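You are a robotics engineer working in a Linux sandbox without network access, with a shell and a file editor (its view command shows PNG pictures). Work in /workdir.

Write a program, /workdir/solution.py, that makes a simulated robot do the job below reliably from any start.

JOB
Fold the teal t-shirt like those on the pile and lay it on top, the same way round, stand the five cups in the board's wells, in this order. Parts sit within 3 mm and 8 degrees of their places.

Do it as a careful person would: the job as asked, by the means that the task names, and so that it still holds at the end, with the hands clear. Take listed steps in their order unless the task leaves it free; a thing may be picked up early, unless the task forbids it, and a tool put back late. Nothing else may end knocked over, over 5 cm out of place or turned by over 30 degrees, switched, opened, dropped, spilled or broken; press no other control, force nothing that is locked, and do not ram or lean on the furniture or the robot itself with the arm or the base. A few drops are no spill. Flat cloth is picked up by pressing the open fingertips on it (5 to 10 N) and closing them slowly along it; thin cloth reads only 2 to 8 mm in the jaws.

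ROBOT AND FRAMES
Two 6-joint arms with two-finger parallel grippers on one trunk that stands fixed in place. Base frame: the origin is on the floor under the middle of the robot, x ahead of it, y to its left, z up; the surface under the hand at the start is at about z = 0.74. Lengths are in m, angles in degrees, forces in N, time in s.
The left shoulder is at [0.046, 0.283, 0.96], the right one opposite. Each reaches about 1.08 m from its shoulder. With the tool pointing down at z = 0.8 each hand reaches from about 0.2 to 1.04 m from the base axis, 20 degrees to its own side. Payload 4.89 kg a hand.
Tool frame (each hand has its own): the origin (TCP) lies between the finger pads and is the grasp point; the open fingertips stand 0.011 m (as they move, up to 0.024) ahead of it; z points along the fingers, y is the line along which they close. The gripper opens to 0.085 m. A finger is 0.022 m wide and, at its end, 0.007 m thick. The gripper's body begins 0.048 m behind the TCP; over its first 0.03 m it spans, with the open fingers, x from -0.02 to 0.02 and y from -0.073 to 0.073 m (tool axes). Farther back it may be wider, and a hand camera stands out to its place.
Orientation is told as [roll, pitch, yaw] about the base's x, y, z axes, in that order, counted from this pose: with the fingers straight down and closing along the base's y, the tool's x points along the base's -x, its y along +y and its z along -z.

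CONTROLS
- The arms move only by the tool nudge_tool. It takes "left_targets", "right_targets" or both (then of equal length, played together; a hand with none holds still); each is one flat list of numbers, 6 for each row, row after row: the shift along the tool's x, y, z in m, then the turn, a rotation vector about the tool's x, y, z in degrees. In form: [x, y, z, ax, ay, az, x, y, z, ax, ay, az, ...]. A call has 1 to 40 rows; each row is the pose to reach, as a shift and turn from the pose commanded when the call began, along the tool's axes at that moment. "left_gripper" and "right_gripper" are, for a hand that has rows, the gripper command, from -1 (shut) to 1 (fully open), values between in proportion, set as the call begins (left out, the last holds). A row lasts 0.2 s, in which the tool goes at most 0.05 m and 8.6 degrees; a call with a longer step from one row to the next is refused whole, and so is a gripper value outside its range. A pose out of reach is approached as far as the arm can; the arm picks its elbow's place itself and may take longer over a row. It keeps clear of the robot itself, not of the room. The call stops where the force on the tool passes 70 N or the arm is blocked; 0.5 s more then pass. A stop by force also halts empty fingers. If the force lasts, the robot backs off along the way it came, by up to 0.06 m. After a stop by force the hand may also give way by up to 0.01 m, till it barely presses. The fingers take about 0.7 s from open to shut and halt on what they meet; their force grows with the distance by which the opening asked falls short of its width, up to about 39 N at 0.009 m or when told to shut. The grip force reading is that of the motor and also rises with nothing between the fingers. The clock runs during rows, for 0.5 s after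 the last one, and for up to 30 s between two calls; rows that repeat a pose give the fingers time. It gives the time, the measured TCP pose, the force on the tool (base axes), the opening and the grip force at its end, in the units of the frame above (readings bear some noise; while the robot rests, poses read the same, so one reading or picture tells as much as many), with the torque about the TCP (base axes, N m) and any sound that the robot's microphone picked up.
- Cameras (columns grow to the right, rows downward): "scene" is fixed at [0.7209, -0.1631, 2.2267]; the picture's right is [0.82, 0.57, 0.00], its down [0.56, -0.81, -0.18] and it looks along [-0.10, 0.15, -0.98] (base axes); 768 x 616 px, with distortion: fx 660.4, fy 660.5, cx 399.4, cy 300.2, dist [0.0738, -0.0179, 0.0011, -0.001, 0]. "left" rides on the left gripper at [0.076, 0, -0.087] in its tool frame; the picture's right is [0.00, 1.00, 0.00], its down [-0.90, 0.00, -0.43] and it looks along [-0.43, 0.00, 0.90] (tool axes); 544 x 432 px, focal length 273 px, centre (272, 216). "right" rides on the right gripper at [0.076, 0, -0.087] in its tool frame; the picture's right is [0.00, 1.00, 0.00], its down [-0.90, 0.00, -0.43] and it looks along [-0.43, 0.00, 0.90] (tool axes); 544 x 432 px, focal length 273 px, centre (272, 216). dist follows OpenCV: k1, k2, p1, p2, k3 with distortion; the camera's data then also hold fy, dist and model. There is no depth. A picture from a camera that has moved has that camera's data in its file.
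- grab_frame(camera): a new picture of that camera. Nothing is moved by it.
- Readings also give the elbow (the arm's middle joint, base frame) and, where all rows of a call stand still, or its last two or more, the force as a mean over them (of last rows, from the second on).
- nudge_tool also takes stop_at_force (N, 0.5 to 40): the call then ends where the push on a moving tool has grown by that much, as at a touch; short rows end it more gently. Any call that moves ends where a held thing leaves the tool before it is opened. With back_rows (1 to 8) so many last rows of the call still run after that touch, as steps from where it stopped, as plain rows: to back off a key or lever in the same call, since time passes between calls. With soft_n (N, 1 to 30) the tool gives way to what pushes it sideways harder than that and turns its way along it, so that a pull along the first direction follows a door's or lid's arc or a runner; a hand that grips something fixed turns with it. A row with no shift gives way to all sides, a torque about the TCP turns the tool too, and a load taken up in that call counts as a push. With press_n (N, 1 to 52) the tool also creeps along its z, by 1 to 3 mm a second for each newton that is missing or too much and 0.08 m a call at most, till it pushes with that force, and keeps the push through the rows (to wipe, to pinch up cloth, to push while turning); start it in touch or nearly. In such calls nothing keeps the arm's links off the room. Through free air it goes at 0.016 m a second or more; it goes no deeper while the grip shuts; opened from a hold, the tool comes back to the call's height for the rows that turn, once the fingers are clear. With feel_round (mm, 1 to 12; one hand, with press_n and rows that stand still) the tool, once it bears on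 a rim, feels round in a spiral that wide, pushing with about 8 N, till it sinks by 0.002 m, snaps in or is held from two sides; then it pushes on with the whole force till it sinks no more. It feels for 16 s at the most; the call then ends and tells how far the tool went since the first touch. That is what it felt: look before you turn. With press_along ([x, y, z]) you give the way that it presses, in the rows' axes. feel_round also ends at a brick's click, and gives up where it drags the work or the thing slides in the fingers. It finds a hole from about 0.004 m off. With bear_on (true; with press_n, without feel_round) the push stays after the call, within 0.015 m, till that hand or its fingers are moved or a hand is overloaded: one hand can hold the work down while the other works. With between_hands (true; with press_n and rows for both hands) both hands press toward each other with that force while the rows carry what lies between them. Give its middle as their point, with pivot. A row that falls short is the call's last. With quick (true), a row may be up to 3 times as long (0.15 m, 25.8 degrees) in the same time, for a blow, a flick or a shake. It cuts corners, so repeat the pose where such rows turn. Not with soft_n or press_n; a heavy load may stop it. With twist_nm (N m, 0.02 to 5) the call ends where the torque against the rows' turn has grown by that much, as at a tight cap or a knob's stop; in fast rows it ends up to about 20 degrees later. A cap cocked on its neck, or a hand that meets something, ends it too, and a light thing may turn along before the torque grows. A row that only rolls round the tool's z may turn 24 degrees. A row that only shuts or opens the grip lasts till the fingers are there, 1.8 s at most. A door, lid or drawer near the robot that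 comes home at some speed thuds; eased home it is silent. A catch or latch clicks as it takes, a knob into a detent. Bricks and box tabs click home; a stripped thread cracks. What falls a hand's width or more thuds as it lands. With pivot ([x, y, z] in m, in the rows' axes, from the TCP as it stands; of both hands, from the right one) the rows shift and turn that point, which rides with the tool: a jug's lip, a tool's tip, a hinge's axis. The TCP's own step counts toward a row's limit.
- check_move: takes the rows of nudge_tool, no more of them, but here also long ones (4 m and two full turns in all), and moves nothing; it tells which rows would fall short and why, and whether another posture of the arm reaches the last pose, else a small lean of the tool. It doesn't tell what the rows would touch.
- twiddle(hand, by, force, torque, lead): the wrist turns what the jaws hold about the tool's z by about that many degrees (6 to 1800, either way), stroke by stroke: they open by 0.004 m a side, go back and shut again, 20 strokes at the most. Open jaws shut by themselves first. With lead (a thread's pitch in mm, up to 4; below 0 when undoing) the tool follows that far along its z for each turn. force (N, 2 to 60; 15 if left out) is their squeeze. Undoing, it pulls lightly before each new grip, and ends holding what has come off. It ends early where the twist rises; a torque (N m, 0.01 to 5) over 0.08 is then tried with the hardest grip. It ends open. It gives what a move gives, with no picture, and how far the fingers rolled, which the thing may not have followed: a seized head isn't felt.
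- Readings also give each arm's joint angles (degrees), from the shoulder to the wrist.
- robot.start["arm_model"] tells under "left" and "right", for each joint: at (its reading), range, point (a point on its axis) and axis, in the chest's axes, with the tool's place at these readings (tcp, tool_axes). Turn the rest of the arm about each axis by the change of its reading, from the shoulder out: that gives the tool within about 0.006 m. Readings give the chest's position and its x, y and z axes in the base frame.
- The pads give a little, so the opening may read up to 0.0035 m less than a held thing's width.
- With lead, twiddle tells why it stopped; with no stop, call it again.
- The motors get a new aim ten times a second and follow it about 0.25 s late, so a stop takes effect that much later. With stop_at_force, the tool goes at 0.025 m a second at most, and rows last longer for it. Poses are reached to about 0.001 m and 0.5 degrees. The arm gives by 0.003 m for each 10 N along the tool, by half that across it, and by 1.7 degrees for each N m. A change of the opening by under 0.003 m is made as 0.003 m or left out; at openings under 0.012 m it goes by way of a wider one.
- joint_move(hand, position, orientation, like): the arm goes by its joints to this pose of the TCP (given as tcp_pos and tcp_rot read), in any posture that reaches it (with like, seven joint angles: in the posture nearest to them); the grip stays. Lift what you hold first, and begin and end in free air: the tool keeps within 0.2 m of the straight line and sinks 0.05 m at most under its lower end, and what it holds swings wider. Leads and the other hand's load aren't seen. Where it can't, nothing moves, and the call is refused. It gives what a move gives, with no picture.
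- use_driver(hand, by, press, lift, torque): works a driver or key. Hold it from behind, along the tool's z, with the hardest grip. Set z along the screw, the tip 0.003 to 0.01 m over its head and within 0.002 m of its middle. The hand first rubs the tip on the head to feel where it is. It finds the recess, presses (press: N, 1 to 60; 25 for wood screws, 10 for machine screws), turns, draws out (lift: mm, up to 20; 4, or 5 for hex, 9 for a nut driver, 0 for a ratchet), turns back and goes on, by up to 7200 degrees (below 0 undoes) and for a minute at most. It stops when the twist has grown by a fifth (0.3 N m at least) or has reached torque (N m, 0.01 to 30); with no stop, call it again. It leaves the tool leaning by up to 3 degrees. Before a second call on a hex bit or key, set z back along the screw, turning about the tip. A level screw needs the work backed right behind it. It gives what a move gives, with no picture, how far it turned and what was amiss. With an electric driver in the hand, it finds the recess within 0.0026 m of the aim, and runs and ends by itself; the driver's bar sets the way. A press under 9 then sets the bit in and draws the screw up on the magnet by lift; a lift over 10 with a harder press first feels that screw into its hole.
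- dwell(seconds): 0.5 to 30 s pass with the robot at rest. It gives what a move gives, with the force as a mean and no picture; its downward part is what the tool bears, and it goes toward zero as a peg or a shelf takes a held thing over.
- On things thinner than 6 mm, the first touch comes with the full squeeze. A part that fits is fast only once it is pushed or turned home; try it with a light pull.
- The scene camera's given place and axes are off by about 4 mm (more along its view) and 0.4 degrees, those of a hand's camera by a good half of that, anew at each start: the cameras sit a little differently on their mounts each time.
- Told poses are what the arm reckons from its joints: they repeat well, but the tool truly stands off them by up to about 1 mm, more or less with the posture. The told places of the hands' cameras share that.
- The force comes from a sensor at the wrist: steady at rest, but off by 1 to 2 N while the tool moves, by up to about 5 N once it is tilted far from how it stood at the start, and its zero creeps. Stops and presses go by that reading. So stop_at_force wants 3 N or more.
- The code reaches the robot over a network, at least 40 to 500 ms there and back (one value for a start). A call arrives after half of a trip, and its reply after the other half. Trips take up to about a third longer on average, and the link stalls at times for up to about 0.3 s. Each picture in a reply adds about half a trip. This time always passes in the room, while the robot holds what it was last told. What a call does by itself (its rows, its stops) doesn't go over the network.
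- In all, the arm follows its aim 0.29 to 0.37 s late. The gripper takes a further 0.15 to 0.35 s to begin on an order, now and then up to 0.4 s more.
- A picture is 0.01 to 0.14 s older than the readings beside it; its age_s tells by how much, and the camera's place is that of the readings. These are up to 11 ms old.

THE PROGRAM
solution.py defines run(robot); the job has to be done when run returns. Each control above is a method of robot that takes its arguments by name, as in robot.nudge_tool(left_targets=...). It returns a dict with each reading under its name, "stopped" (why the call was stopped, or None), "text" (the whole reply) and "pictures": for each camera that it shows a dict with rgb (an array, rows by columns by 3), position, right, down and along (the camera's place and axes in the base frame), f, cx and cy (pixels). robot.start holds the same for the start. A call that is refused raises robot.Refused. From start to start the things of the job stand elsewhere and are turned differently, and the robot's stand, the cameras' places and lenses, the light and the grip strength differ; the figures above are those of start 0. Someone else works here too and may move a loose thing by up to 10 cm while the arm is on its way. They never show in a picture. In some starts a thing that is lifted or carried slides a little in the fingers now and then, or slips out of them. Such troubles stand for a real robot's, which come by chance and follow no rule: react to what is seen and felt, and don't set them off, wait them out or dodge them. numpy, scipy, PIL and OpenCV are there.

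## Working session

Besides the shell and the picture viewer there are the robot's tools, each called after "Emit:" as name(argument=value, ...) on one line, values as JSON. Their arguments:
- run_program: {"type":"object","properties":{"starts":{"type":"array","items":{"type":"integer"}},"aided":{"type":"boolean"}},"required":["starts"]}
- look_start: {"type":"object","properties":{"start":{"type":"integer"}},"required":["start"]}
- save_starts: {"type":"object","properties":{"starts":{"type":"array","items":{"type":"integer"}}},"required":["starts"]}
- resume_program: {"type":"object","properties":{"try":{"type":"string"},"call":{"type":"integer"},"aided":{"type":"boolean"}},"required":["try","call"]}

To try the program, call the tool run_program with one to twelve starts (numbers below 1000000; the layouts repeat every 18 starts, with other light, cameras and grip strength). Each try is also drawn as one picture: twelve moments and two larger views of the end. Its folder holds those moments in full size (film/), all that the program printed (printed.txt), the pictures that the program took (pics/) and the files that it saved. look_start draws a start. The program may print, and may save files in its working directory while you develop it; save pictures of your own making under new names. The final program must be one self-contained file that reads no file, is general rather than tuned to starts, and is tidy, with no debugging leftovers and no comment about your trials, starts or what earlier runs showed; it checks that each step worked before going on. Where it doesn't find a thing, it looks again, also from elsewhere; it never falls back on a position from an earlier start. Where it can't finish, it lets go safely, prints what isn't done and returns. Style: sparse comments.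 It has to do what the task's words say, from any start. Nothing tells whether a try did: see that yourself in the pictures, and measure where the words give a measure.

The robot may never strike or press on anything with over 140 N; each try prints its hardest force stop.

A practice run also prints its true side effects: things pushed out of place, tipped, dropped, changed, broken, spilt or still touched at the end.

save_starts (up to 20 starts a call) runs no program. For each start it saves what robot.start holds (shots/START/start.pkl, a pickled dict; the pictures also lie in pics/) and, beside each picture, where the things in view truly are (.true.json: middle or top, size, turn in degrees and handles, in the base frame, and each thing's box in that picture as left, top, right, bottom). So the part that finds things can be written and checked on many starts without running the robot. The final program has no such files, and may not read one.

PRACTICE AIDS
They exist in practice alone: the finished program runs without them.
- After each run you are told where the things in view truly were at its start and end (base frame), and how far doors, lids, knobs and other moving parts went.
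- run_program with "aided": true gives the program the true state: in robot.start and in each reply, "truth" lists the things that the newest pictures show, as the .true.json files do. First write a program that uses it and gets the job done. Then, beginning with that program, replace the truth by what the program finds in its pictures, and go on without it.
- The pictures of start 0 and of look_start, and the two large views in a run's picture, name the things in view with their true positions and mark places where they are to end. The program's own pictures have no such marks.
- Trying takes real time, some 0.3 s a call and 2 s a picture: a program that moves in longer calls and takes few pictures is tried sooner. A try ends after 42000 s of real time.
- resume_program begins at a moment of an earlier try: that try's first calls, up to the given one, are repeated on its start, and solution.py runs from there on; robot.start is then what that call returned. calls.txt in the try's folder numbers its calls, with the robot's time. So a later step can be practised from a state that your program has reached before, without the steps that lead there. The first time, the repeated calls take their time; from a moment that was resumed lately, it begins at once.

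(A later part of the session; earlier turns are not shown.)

Emit:
run_program(starts=[93,94,95,103,99,104,97,91], aided=true)

```text
start 93: the program ran to its end; ended at 188 s after 104 calls; force stops 0; side effects: none; picture: runs/024_start93/film.png
truly, at the start (base frame, m): teal t-shirt middle [0.734, 0.05, 0.742], its own corners (two of the hem, then the upper outer ends) [[0.966, 0.216, 0.742], [0.965, -0.117, 0.742], [0.619, -0.203, 0.743], [0.619, 0.302, 0.743]], the middle of its top edge [0.531, 0.05, 0.742], 100% lying open; prize board middle [0.67, 0.46, 0.75], turned -150.0 degrees; prize cup middle [0.523, -0.281, 0.771], turned -171.0 degrees; prize cup middle [0.642, -0.251, 0.771], turned -22.0 degrees; prize cup middle [0.58, -0.388, 0.771], turned 98.0 degrees; prize cup middle [0.588, -0.26, 0.771], turned -173.0 degrees; prize cup middle [0.615, -0.503, 0.771], turned 32.0 degrees; folded teal t-shirt middle [0.817, -0.274, 0.771], turned -89.0 degrees; folded teal t-shirt middle [0.812, -0.28, 0.75], turned -92.0 degrees
truly, at the end (base frame, m): teal t-shirt middle [0.8, -0.271, 0.795], its own corners (two of the hem, then the upper outer ends) [[0.878, -0.239, 0.792], [0.889, -0.317, 0.792], [0.826, -0.272, 0.787], [0.793, -0.226, 0.791]], the middle of its top edge [0.914, -0.276, 0.783], 28% lying open; prize board middle [0.67, 0.46, 0.75], turned -150.0 degrees; prize cup middle [0.523, -0.281, 0.771], turned -171.0 degrees; prize cup middle [0.642, -0.251, 0.771], turned -22.0 degrees; prize cup middle [0.58, -0.388, 0.771], turned 98.0 degrees; prize cup middle [0.588, -0.26, 0.771], turned -173.0 degrees; prize cup middle [0.615, -0.503, 0.771], turned 32.0 degrees; folded teal t-shirt middle [0.817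, -0.274, 0.771], turned -89.0 degrees; folded teal t-shirt middle [0.812, -0.28, 0.75], turned -92.0 degrees
[7s 18w] {'SLEEVES_FIRST': False}
[14s 22w] f 0.7 0.748
[41s 273w] f 0.62 0.787
[64s 501w] f 0.56 0.779
[80s 688w] MISSED [0.0004, 0.0031] [7.3, 8.4]
[86s 745w] f 0.57 0.78
[114s 1271w] f 0.47 0.778
[114s 1271w] strip [ 0.535  0.105 -6.996] 0.439 0.183 0.778
[138s 1640w] halved [0.0027, 0.0031] None
[146s 1722w] strip [ 0.696  0.082 -5.082] 0.226 0.187 0.777
[152s 1727w] package [ 0.695  0.082 -4.917] 0.225 0.186
[175s 2092w] laid [0.007, 0.0066] None
0.819

start 94: the program ran to its end; ended at 142 s after 92 calls; force stops 0; side effects: none; picture: runs/024_start94/film.png
truly, at the start (base frame, m): teal t-shirt middle [0.684, 0.15, 0.742], its own corners (two of the hem, then the upper outer ends) [[0.916, 0.316, 0.742], [0.915, -0.017, 0.742], [0.569, -0.103, 0.743], [0.569, 0.402, 0.743]], the middle of its top edge [0.481, 0.15, 0.742], 100% lying open; prize board middle [0.753, 0.46, 0.75], turned -82.0 degrees; prize cup middle [0.516, -0.112, 0.771], turned -128.0 degrees; prize cup middle [0.579, -0.151, 0.771], turned -104.0 degrees; prize cup middle [0.476, -0.253, 0.771], turned 55.0 degrees; prize cup middle [0.527, -0.358, 0.771], turned -125.0 degrees; prize cup middle [0.468, -0.182, 0.771], turned 82.0 degrees; folded teal t-shirt middle [0.803, -0.157, 0.771], turned -90.0 degrees; folded teal t-shirt middle [0.797, -0.163, 0.75], turned -93.0 degrees
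truly, at the end (base frame, m): teal t-shirt middle [0.788, -0.159, 0.794], its own corners (two of the hem, then the upper outer ends) [[0.863, -0.134, 0.792], [0.87, -0.21, 0.79], [0.814, -0.141, 0.792], [0.846, -0.213, 0.796]], the middle of its top edge [0.903, -0.16, 0.783], 28% lying open; prize board middle [0.753, 0.46, 0.75], turned -82.0 degrees; prize cup middle [0.55, -0.225, 0.771], turned -90.0 degrees; prize cup middle [0.579, -0.151, 0.771], turned -104.0 degrees; prize cup middle [0.476, -0.253, 0.771], turned 55.0 degrees; prize cup middle [0.527, -0.358, 0.771], turned -125.0 degrees; prize cup middle [0.468, -0.182, 0.771], turned 82.0 degrees; folded teal t-shirt middle [0.803, -0.157, 0.771], turned -90.0 degrees; folded teal t-shirt middle [0.797, -0.163, 0.75], turned -93.0 degrees
[6s 17w] {'SLEEVES_FIRST': False}
[12s 21w] f 0.8 0.748
[33s 252w] f 0.7 0.767
[85s 536w] f 0.41 0.772
[85s 536w] strip [ 0.476  0.195 -6.321] 0.435 0.182 0.772
[100s 755w] halved [0.0028, 0.0031] None
[107s 838w] strip [ 0.7    0.17  -6.574] 0.226 0.186 0.778
[112s 843w] package [ 0.698  0.171 -6.797] 0.227 0.185
[131s 1340w] laid [0.0068, 0.0065] None
0.813

start 95: the program ran to its end; ended at 136 s after 91 calls; force stops 0; side effects: none; picture: runs/024_start95/film.png
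truly, at the start (base frame, m): teal t-shirt middle [0.684, 0.05, 0.742], its own corners (two of the hem, then the upper outer ends) [[0.915, 0.217, 0.742], [0.915, -0.116, 0.742], [0.569, -0.202, 0.743], [0.569, 0.302, 0.743]], the middle of its top edge [0.481, 0.05, 0.742], 100% lying open; prize board middle [0.749, 0.432, 0.75], turned -172.0 degrees; prize cup middle [0.672, -0.459, 0.771], turned -148.0 degrees; prize cup middle [0.494, -0.184, 0.771], turned -74.0 degrees; prize cup middle [0.643, -0.239, 0.771], turned 59.0 degrees; prize cup middle [0.578, -0.372, 0.771], turned -13.0 degrees; prize cup middle [0.55, -0.438, 0.771], turned 40.0 degrees; folded teal t-shirt middle [0.822, -0.303, 0.771], turned -98.0 degrees; folded teal t-shirt middle [0.816, -0.308, 0.75], turned -100.0 degrees
truly, at the end (base frame, m): teal t-shirt middle [0.818, -0.299, 0.793], its own corners (two of the hem, then the upper outer ends) [[0.894, -0.275, 0.793], [0.878, -0.367, 0.79], [0.873, -0.295, 0.787], [0.885, -0.325, 0.789]], the middle of its top edge [0.938, -0.322, 0.778], 32% lying open; prize board middle [0.749, 0.432, 0.75], turned -172.0 degrees; prize cup middle [0.672, -0.459, 0.771], turned -148.0 degrees; prize cup middle [0.494, -0.184, 0.771], turned -74.0 degrees; prize cup middle [0.643, -0.239, 0.771], turned 59.0 degrees; prize cup middle [0.578, -0.372, 0.771], turned -13.0 degrees; prize cup middle [0.55, -0.438, 0.771], turned 40.0 degrees; folded teal t-shirt middle [0.822, -0.303, 0.771], turned -98.0 degrees; folded teal t-shirt middle [0.815, -0.308, 0.75], turned -100.0 degrees
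[5s 9w] {'SLEEVES_FIRST': False, 'TIP_ARCH': 0.45, 'TIP_YAW': 20, 'TIP_WIPE': 0.055}
[10s 13w] f 0.81 0.748
[33s 238w] f 0.78 0.757
[56s 527w] f 0.71 0.767
[72s 736w] LOST [0.0005, 0.0031] None
[79s 816w] f 0.41 0.79
[79s 816w] strip [0.485 0.05  0.708] 0.435 0.183 0.79
[95s 1160w] halved [0.0019, 0.0031] None
[102s 1308w] strip [0.711 0.046 4.003] 0.248 0.192 0.776
[106s 1312w] package [0.709 0.046 4.758] 0.249 0.194
[125s 1685w] laid [0.0055, 0.0067] None
0.815

start 103: the program ran to its end; ended at 164 s after 109 calls; force stops 0; side effects: none; picture: runs/024_start103/film.png
truly, at the start (base frame, m): teal t-shirt middle [0.734, 0.1, 0.742], its own corners (two of the hem, then the upper outer ends) [[0.966, 0.266, 0.742], [0.965, -0.067, 0.742], [0.619, -0.153, 0.743], [0.619, 0.352, 0.743]], the middle of its top edge [0.531, 0.1, 0.742], 100% lying open; prize board middle [0.792, 0.492, 0.75], turned -137.0 degrees; prize cup middle [0.549, -0.14, 0.771], turned 135.0 degrees; prize cup middle [0.624, -0.285, 0.771], turned -11.0 degrees; prize cup middle [0.563, -0.453, 0.771], turned 107.0 degrees; prize cup middle [0.513, -0.382, 0.771], turned -13.0 degrees; prize cup middle [0.531, -0.299, 0.771], turned -127.0 degrees; folded teal t-shirt middle [0.806, -0.279, 0.771], turned -64.0 degrees; folded teal t-shirt middle [0.803, -0.287, 0.75], turned -67.0 degrees
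truly, at the end (base frame, m): teal t-shirt middle [0.794, 0.099, 0.753], its own corners (two of the hem, then the upper outer ends) [[0.862, 0.107, 0.749], [0.859, 0.039, 0.751], [0.807, 0.18, 0.744], [0.817, 0.057, 0.76]], the middle of its top edge [0.925, 0.11, 0.742], 28% lying open; prize board middle [0.792, 0.492, 0.75], turned -137.0 degrees; prize cup middle [0.52, -0.165, 0.771], turned -180.0 degrees; prize cup middle [0.625, -0.346, 0.771], turned 1.0 degrees; prize cup middle [0.563, -0.453, 0.771], turned 107.0 degrees; prize cup middle [0.513, -0.382, 0.771], turned -13.0 degrees; prize cup middle [0.531, -0.299, 0.771], turned -127.0 degrees; folded teal t-shirt middle [0.806, -0.279, 0.771], turned -64.0 degrees; folded teal t-shirt middle [0.803, -0.287, 0.75], turned -67.0 degrees
[6s 10w] {'SLEEVES_FIRST': False, 'TIP_ARCH': 0.45, 'TIP_YAW': 20, 'TIP_WIPE': 0.055}
[11s 13w] f 0.62 0.748
[36s 288w] f 0.73 0.768
[58s 503w] f 0.61 0.767
[88s 531w] change [0. 0.] stopped in row 1 (left hand): the arm was blocked (arm near the other arm); the commanded pose is now the meas
[90s 533w] f 0.64 0.767
[110s 763w] f 0.36 0.772
[110s 763w] strip [ 0.53   0.115 -0.564] 0.434 0.171 0.772
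[132s 1239w] halved [0.0024, 0.0032] None
[139s 1364w] strip [0.69  0.085 3.693] 0.237 0.201 0.774
[158s 1383w] TROUBLE a cup slipped out of the fingers
0.774

start 99: the program ran to its end; ended at 278 s after 154 calls; force stops 0; side effects: none; picture: runs/024_start99/film.png
truly, at the start (base frame, m): teal t-shirt middle [0.834, 0.0, 0.742], its own corners (two of the hem, then the upper outer ends) [[1.066, 0.166, 0.742], [1.065, -0.167, 0.742], [0.719, -0.253, 0.743], [0.719, 0.252, 0.743]], the middle of its top edge [0.631, 0.0, 0.742], 100% lying open; prize board middle [0.77, 0.364, 0.75], turned -82.0 degrees; prize cup middle [0.691, -0.348, 0.771], turned -95.0 degrees; prize cup middle [0.765, -0.346, 0.771], turned -140.0 degrees; prize cup middle [0.632, -0.304, 0.771], turned 161.0 degrees; prize cup middle [0.656, -0.508, 0.771], turned -165.0 degrees; prize cup middle [0.712, -0.452, 0.771], turned 139.0 degrees
truly, at the end (base frame, m): teal t-shirt middle [0.988, -0.302, 0.795], its own corners (two of the hem, then the upper outer ends) [[1.031, -0.258, 0.8], [1.072, -0.306, 0.791], [1.014, -0.34, 0.811], [0.976, -0.241, 0.813]], the middle of its top edge [1.097, -0.253, 0.783], 30% lying open; prize board middle [0.77, 0.364, 0.75], turned -82.0 degrees; prize cup middle [0.691, -0.348, 0.771], turned -95.0 degrees; prize cup middle [0.765, -0.346, 0.771], turned -140.0 degrees; prize cup middle [0.632, -0.304, 0.771], turned 161.0 degrees; prize cup middle [0.656, -0.508, 0.771], turned -165.0 degrees; prize cup middle [0.712, -0.452, 0.771], turned 139.0 degrees; folded teal t-shirt middle [1.009, -0.289, 0.771], turned -62.0 degrees; folded teal t-shirt middle [1.005, -0.292, 0.75], turned -64.0 degrees
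[6s 17w] None
[12s 20w] f 0.69 0.748
[26s 104w] f 0.54 0.748
[46s 356w] f 0.57 0.767
[68s 562w] f 0.55 0.767
[88s 836w] f 0.62 0.768
[112s 1297w] f 0.6 0.774
[112s 1297w] strip [ 0.571  0.032 -1.391] 0.44 0.193 0.774
[132s 1670w] halved [0.0032, 0.0032] None
[139s 1747w] strip [ 0.696  0.025 -0.041] 0.23 0.204 0.775
[156s 1762w] push 0.14 -8 0.033 None [ 0.968 -0.264 25.118]
[159s 1765w] pile [ 0.974 -0.262 22.164]
[172s 1777w] push 0.1 0 0.045 None [ 0.955 -0.215 22.164]
[176s 1781w] pile [ 0.959 -0.213 20.407]
[189s 1793w] push 0.05 0 0.055 None [ 0.942 -0.166 20.407]
[193s 1796w] pile [ 0.946 -0.164 18.627]
[195s 1799w] package [0.695 0.023 0.557] 0.229 0.205
[215s 2183w] laid [0.0067, 0.008] None
[234s 2359w] push -0.148 4 0.06 None [ 0.962 -0.211 20.107]
[238s 2362w] pile [ 0.956 -0.199 19.741]
[251s 2416w] push -0.112 3 0.06 None [ 0.976 -0.251 21.421]
[255s 2419w] pile [ 0.98  -0.255 24.775]
[268s 2496w] push -0.052 2 0.06 None [ 1.002 -0.302 26.335]
[272s 2499w] pile [ 1.002 -0.285 24.376]
0.818

start 104: the program ran to its end; ended at 342 s after 190 calls; force stops 0; side effects: none; picture: runs/024_start104/film.png
truly, at the start (base frame, m): teal t-shirt middle [0.834, -0.05, 0.742], its own corners (two of the hem, then the upper outer ends) [[1.066, 0.116, 0.742], [1.065, -0.217, 0.742], [0.719, -0.303, 0.743], [0.719, 0.202, 0.743]], the middle of its top edge [0.631, -0.05, 0.742], 100% lying open; prize board middle [0.825, 0.417, 0.75], turned -136.0 degrees; prize cup middle [0.609, -0.536, 0.771], turned -117.0 degrees; prize cup middle [0.635, -0.357, 0.771], turned -172.0 degrees; prize cup middle [0.751, -0.486, 0.771], turned -144.0 degrees; prize cup middle [0.669, -0.548, 0.771], turned -170.0 degrees; prize cup middle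 [0.712, -0.405, 0.771], turned -97.0 degrees; folded teal t-shirt middle [0.948, -0.406, 0.771], turned -109.0 degrees; folded teal t-shirt middle [0.941, -0.41, 0.75], turned -111.0 degrees
truly, at the end (base frame, m): teal t-shirt middle [0.902, -0.403, 0.795], its own corners (two of the hem, then the upper outer ends) [[1.001, -0.348, 0.791], [0.96, -0.453, 0.798], [0.89, -0.461, 0.814], [0.96, -0.422, 0.793]], the middle of its top edge [1.005, -0.447, 0.783], 31% lying open; prize board middle [0.825, 0.417, 0.75], turned -136.0 degrees; prize cup middle [0.609, -0.536, 0.771], turned -117.0 degrees; prize cup middle [0.635, -0.357, 0.771], turned -172.0 degrees; prize cup middle [0.731, -0.495, 0.771], turned 180.0 degrees; prize cup middle [0.669, -0.548, 0.771], turned -170.0 degrees; prize cup middle [0.712, -0.405, 0.771], turned -97.0 degrees; folded teal t-shirt middle [0.923, -0.4, 0.771], turned -105.0 degrees; folded teal t-shirt middle [0.919, -0.398, 0.75], turned -106.0 degrees
[5s 17w] None
[11s 21w] f 0.69 0.748
[23s 85w] f 0.58 0.748
[39s 247w] f 0.5 0.768
[57s 417w] f 0.67 0.767
[82s 754w] f 0.65 0.778
[105s 1166w] f 0.53 0.777
[105s 1166w] strip [0.571 0.032 1.919] 0.437 0.194 0.777
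[123s 1515w] halved [0.0027, 0.0023] None
[130s 1581w] strip [0.693 0.046 4.902] 0.22 0.2 0.785
[146s 1595w] push 0.22 46 0.06 None [ 0.955 -0.353 -6.715]
[149s 1599w] pile [ 0.951 -0.351 -6.113]
[163s 1610w] push 0.16 34 0.055 None [ 0.951 -0.298  5.087]
[166s 1614w] pile [ 0.948 -0.297  6.865]
[180s 1626w] push 0.11 7 0.06 None [ 0.94  -0.243 10.165]
[183s 1629w] pile [ 0.939 -0.245 11.001]
[196s 1641w] push 0.06 0 0.06 None [ 0.928 -0.186 11.001]
[199s 1645w] pile [ 0.928 -0.187 12.439]
[203s 1648w] package [0.692 0.044 5.741] 0.22 0.199
[224s 2048w] laid [0.0059, 0.0062] None
[244s 2240w] push -0.224 -20 0.055 None [ 0.938 -0.242  7.399]
[247s 2246w] pile [ 0.929 -0.23   5.164]
[260s 2350w] push -0.176 -11 0.055 None [ 0.932 -0.288  1.644]
[264s 2354w] pile [ 0.93  -0.275  1.978]
[277s 2413w] push -0.128 -12 0.055 None [ 0.929 -0.339 -3.782]
[280s 2416w] pile [ 0.925 -0.327 -6.115]
[317s 2481w] push -0.076 -5 0.06 None [ 0.92  -0.365 -8.395]
[320s 2487w] pile [ 0.925 -0.351 -6.759]
[333s 2549w] push -0.052 -6 0.055 None [  0.916  -0.403 -12.999]
[337s 2552w] pile [  0.915  -0.39  -13.577]
0.818

start 97: the program ran to its end; ended at 256 s after 155 calls; force stops 0; side effects: none; picture: runs/024_start97/film.png
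truly, at the start (base frame, m): teal t-shirt middle [0.834, 0.1, 0.742], its own corners (two of the hem, then the upper outer ends) [[1.066, 0.266, 0.742], [1.065, -0.067, 0.742], [0.719, -0.153, 0.743], [0.719, 0.352, 0.743]], the middle of its top edge [0.631, 0.1, 0.742], 100% lying open; prize board middle [0.853, 0.529, 0.75], turned 69.0 degrees; prize cup middle [0.701, -0.217, 0.771], turned -168.0 degrees; prize cup middle [0.623, -0.328, 0.771], turned -61.0 degrees; prize cup middle [0.726, -0.307, 0.771], turned -147.0 degrees; prize cup middle [0.68, -0.151, 0.771], turned 133.0 degrees; prize cup middle [0.646, -0.216, 0.771], turned -173.0 degrees; folded teal t-shirt middle [0.928, -0.238, 0.771], turned -89.0 degrees; folded teal t-shirt middle [0.923, -0.244, 0.75], turned -91.0 degrees
truly, at the end (base frame, m): teal t-shirt middle [0.904, -0.237, 0.793], its own corners (two of the hem, then the upper outer ends) [[0.977, -0.185, 0.79], [0.992, -0.291, 0.791], [0.957, -0.243, 0.787], [0.91, -0.201, 0.809]], the middle of its top edge [1.018, -0.228, 0.783], 32% lying open; prize board middle [0.853, 0.529, 0.75], turned 69.0 degrees; prize cup middle [0.701, -0.217, 0.771], turned -168.0 degrees; prize cup middle [0.623, -0.328, 0.771], turned -61.0 degrees; prize cup middle [0.745, -0.42, 0.771], turned 180.0 degrees; prize cup middle [0.685, -0.375, 0.771], turned 90.0 degrees; prize cup middle [0.646, -0.216, 0.771], turned -173.0 degrees; folded teal t-shirt middle [0.926, -0.232, 0.771], turned -86.0 degrees; folded teal t-shirt middle [0.921, -0.231, 0.75], turned -87.0 degrees
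[5s 17w] None
[11s 21w] f 0.74 0.748
[23s 87w] f 0.58 0.759
[41s 271w] f 0.64 0.768
[88s 508w] f 0.57 0.77
[112s 801w] f 0.62 0.771
[136s 1269w] f 0.46 0.781
[136s 1269w] strip [ 0.574  0.104 -0.348] 0.436 0.192 0.781
[155s 1673w] halved [0.0023, 0.0032] None
[162s 1741w] strip [0.696 0.1   0.148] 0.226 0.194 0.779
[178s 1755w] push 0.04 8 0.06 None [ 0.92  -0.197 10.101]
[182s 1759w] pile [ 0.916 -0.193 11.784]
[208s 1786w] package [ 0.696  0.101 -0.191] 0.224 0.196
[227s 2133w] laid [0.0061, 0.0067] None
[247s 2315w] push -0.044 -9 0.055 None [ 0.921 -0.237  2.544]
[251s 2318w] pile [ 0.91  -0.223  2.734]
0.814

start 91: the program ran to its end; ended at 239 s after 116 calls; force stops 0; side effects: none; picture: runs/024_start91/film.png
truly, at the start (base frame, m): teal t-shirt middle [0.684, 0.0, 0.742], its own corners (two of the hem, then the upper outer ends) [[0.915, 0.167, 0.742], [0.915, -0.166, 0.742], [0.569, -0.252, 0.743], [0.569, 0.252, 0.743]], the middle of its top edge [0.481, 0.0, 0.742], 100% lying open; prize board middle [0.714, 0.391, 0.75], turned -142.0 degrees; prize cup middle [0.494, -0.275, 0.771], turned -140.0 degrees; prize cup middle [0.628, -0.385, 0.771], turned 145.0 degrees; prize cup middle [0.54, -0.357, 0.771], turned -99.0 degrees; prize cup middle [0.583, -0.543, 0.771], turned -109.0 degrees; prize cup middle [0.547, -0.48, 0.771], turned -103.0 degrees; folded teal t-shirt middle [0.807, -0.363, 0.771], turned -77.0 degrees; folded teal t-shirt middle [0.803, -0.37, 0.75], turned -79.0 degrees
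truly, at the end (base frame, m): teal t-shirt middle [0.796, -0.364, 0.794], its own corners (two of the hem, then the upper outer ends) [[0.853, -0.295, 0.797], [0.872, -0.384, 0.79], [0.815, -0.375, 0.807], [0.797, -0.329, 0.804]], the middle of its top edge [0.904, -0.337, 0.783], 31% lying open; prize board middle [0.714, 0.391, 0.75], turned -142.0 degrees; prize cup middle [0.494, -0.275, 0.771], turned -140.0 degrees; prize cup middle [0.628, -0.385, 0.771], turned 145.0 degrees; prize cup middle [0.54, -0.357, 0.771], turned -99.0 degrees; prize cup middle [0.583, -0.543, 0.771], turned -109.0 degrees; prize cup middle [0.547, -0.48, 0.771], turned -103.0 degrees; folded teal t-shirt middle [0.806, -0.355, 0.771], turned -78.0 degrees; folded teal t-shirt middle [0.802, -0.359, 0.75], turned -80.0 degrees
[9s 19w] None
[16s 23w] f 0.63 0.748
[41s 279w] f 0.61 0.767
[67s 510w] f 0.53 0.77
[96s 847w] f 0.63 0.776
[124s 1371w] f 0.52 0.776
[124s 1371w] strip [0.466 0.009 2.154] 0.435 0.196 0.776
[145s 1715w] halved [0.0032, 0.0032] None
[154s 1819w] strip [0.704 0.022 1.469] 0.235 0.198 0.779
[171s 1833w] push 0.03 0 0.06 None [ 0.805 -0.333 11.972]
[175s 1837w] pile [ 0.805 -0.331 11.737]
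[178s 1840w] package [0.702 0.021 1.528] 0.234 0.196
[206s 2351w] laid [0.0055, 0.0061] None
[226s 2439w] push -0.032 0 0.06 None [ 0.812 -0.362 11.737]
[230s 2443w] pile [ 0.804 -0.351 10.49 ]
0.82
```

```bash
cd /workdir; H=250 N=2 python3 rep.py v/a.jpg runs/024_start93 runs/024_start94 runs/024_start95 runs/024_start103;  H=250 N=2 python3 rep.py v/b.jpg runs/024_start99 runs/024_start104 runs/024_start97 runs/024_start91
```

```text
(no output)
```

View /workdir/v/a.jpg

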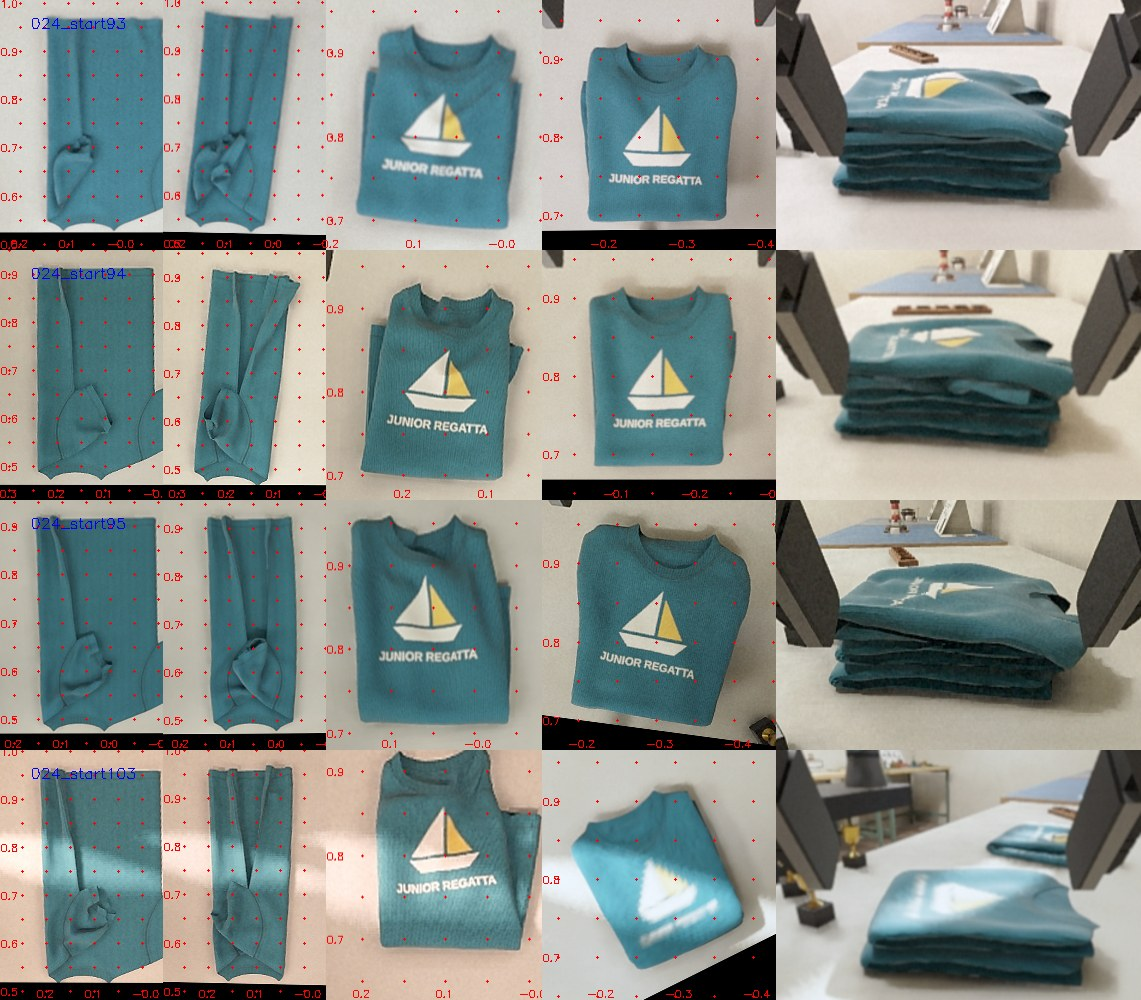

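View /workdir/v/b.jpg

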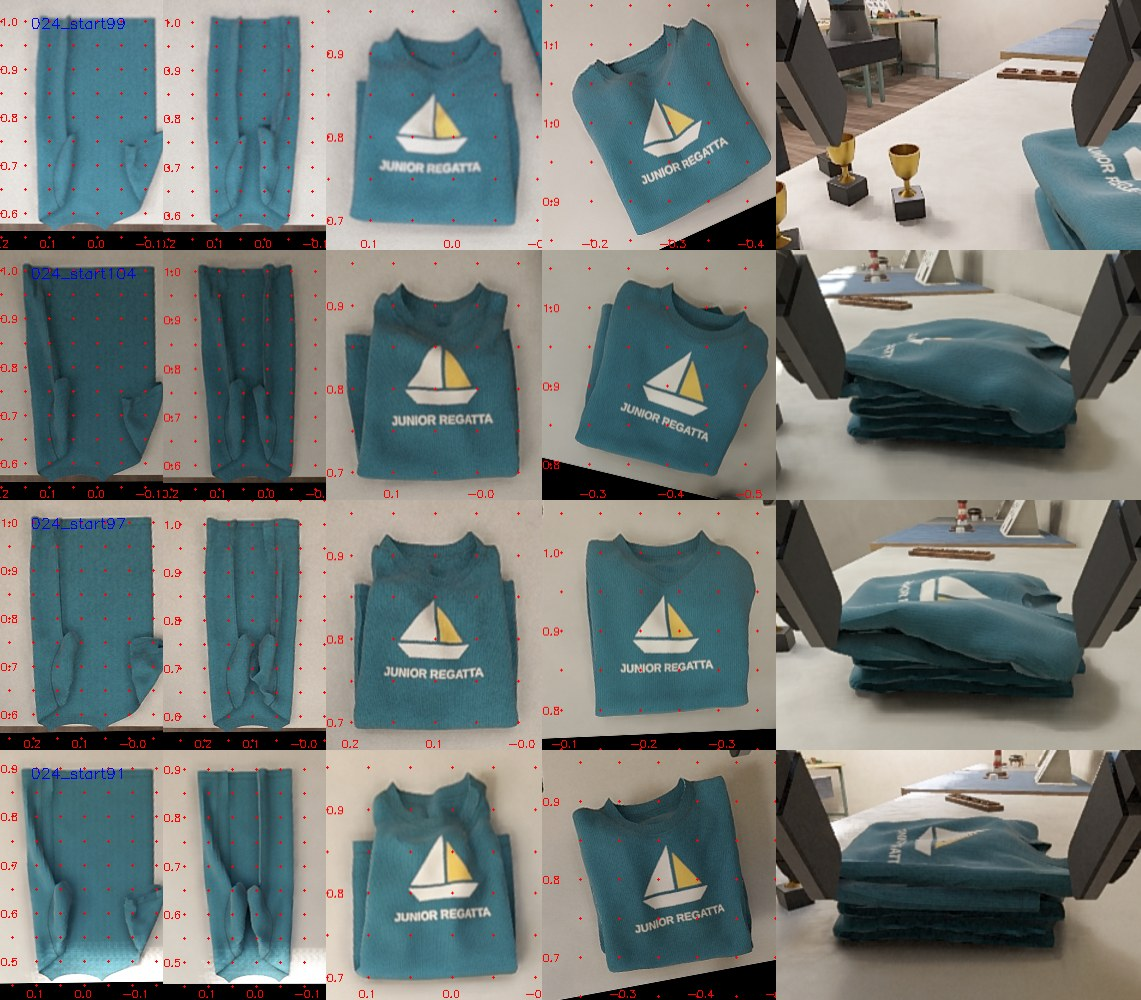

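```bash
cd /workdir && grep -hE "^[0-9]+\.[0-9]+ " runs/01[789]_*/printed.txt | cut -c1-170 | head -30; grep -c . runs/019*/printed.txt; cat dev/t_cups.py; grep -h "stopped" runs/024_start103/printed.txt | cut -c1-200; sed -n 45,56p runs/024_start103/calls.txt | tr '\n' ';'
```

```text
281.7 a cup slipped out of the fingers 0.0201 0.0851 stopped in row 9 (left hand): the held thing left the tool; the commanded pose is now the measured one
148.6 a cup would not sink into its well 0.03 0.0852 None
86.5 a cup slipped out of the fingers 0.0848 0.02 None
138.8 a cup slipped out of the fingers 0.02 0.0848 stopped in row 4 (left hand): the held thing left the tool; the commanded pose is now the measured one
160.3 a cup is no longer where it was 0.0484 0.0848 None
183.8 a cup is no longer where it was 0.0484 0.0848 None
206.2 a cup is no longer where it was 0.0484 0.0848 None
230.6 a cup is no longer where it was 0.0484 0.0848 None
328.6 a cup slipped out of the fingers 0.0848 0.02 stopped in row 4 (right hand): the held thing left the tool; the commanded pose is now the measured one
61.7 a cup slipped out of the fingers 0.0201 0.0851 stopped in row 16 (left hand): the held thing left the tool; the commanded pose is now the measured one
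237.6 no loose cup is in sight 0.0847 0.0847 None
260.2 no loose cup is in sight 0.0847 0.0847 None
282.6 no loose cup is in sight 0.0847 0.0847 None
305.5 no loose cup is in sight 0.0847 0.0847 None
runs/019_start36/printed.txt:3
runs/019_start37/printed.txt:14
runs/019_start38/printed.txt:24
runs/019_start39/printed.txt:59
runs/019_start40/printed.txt:36
runs/019_start42/printed.txt:11
runs/019_start43/printed.txt:11
runs/019_start44/printed.txt:13


def truth_of(rig, name):
    return [t for t in rig.last.get("truth", []) if t["name"] == name]

def run(robot):
    rig = Rig(robot)
    scene = Scene(rig)
    scene.survey()
    cups = Cups(rig, scene)
    scene.middle = scene.shirt[:2] + (-0.015, 0.17)
    scene.free_spot = lambda wish, cup: wish
    cups.fill_wells()
    rig.last = robot.grab_frame(camera="left")
    b = truth_of(rig, "prize board")[0]
    B = (*b["centre"][:2], b["yaw"] + 90)
    print([(*np.round(local(B, c["centre"]) * 1000).astype(int).tolist(), c["centre"][2]) for c in truth_of(rig, "prize cup")])
[88s 531w] change [0. 0.] stopped in row 1 (left hand): the arm was blocked (arm near the other arm); the commanded pose is now the meas
45 67.8 s nudge_tool;46 69.4 s nudge_tool;47 70.4 s nudge_tool;48 72.6 s nudge_tool;49 74.0 s nudge_tool;50 77.1 s nudge_tool;51 79.9 s nudge_tool;52 81.5 s nudge_tool;53 82.7 s nudge_tool;54 83.7 s nudge_tool;55 85.8 s nudge_tool;56 86.8 s nudge_tool;
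```

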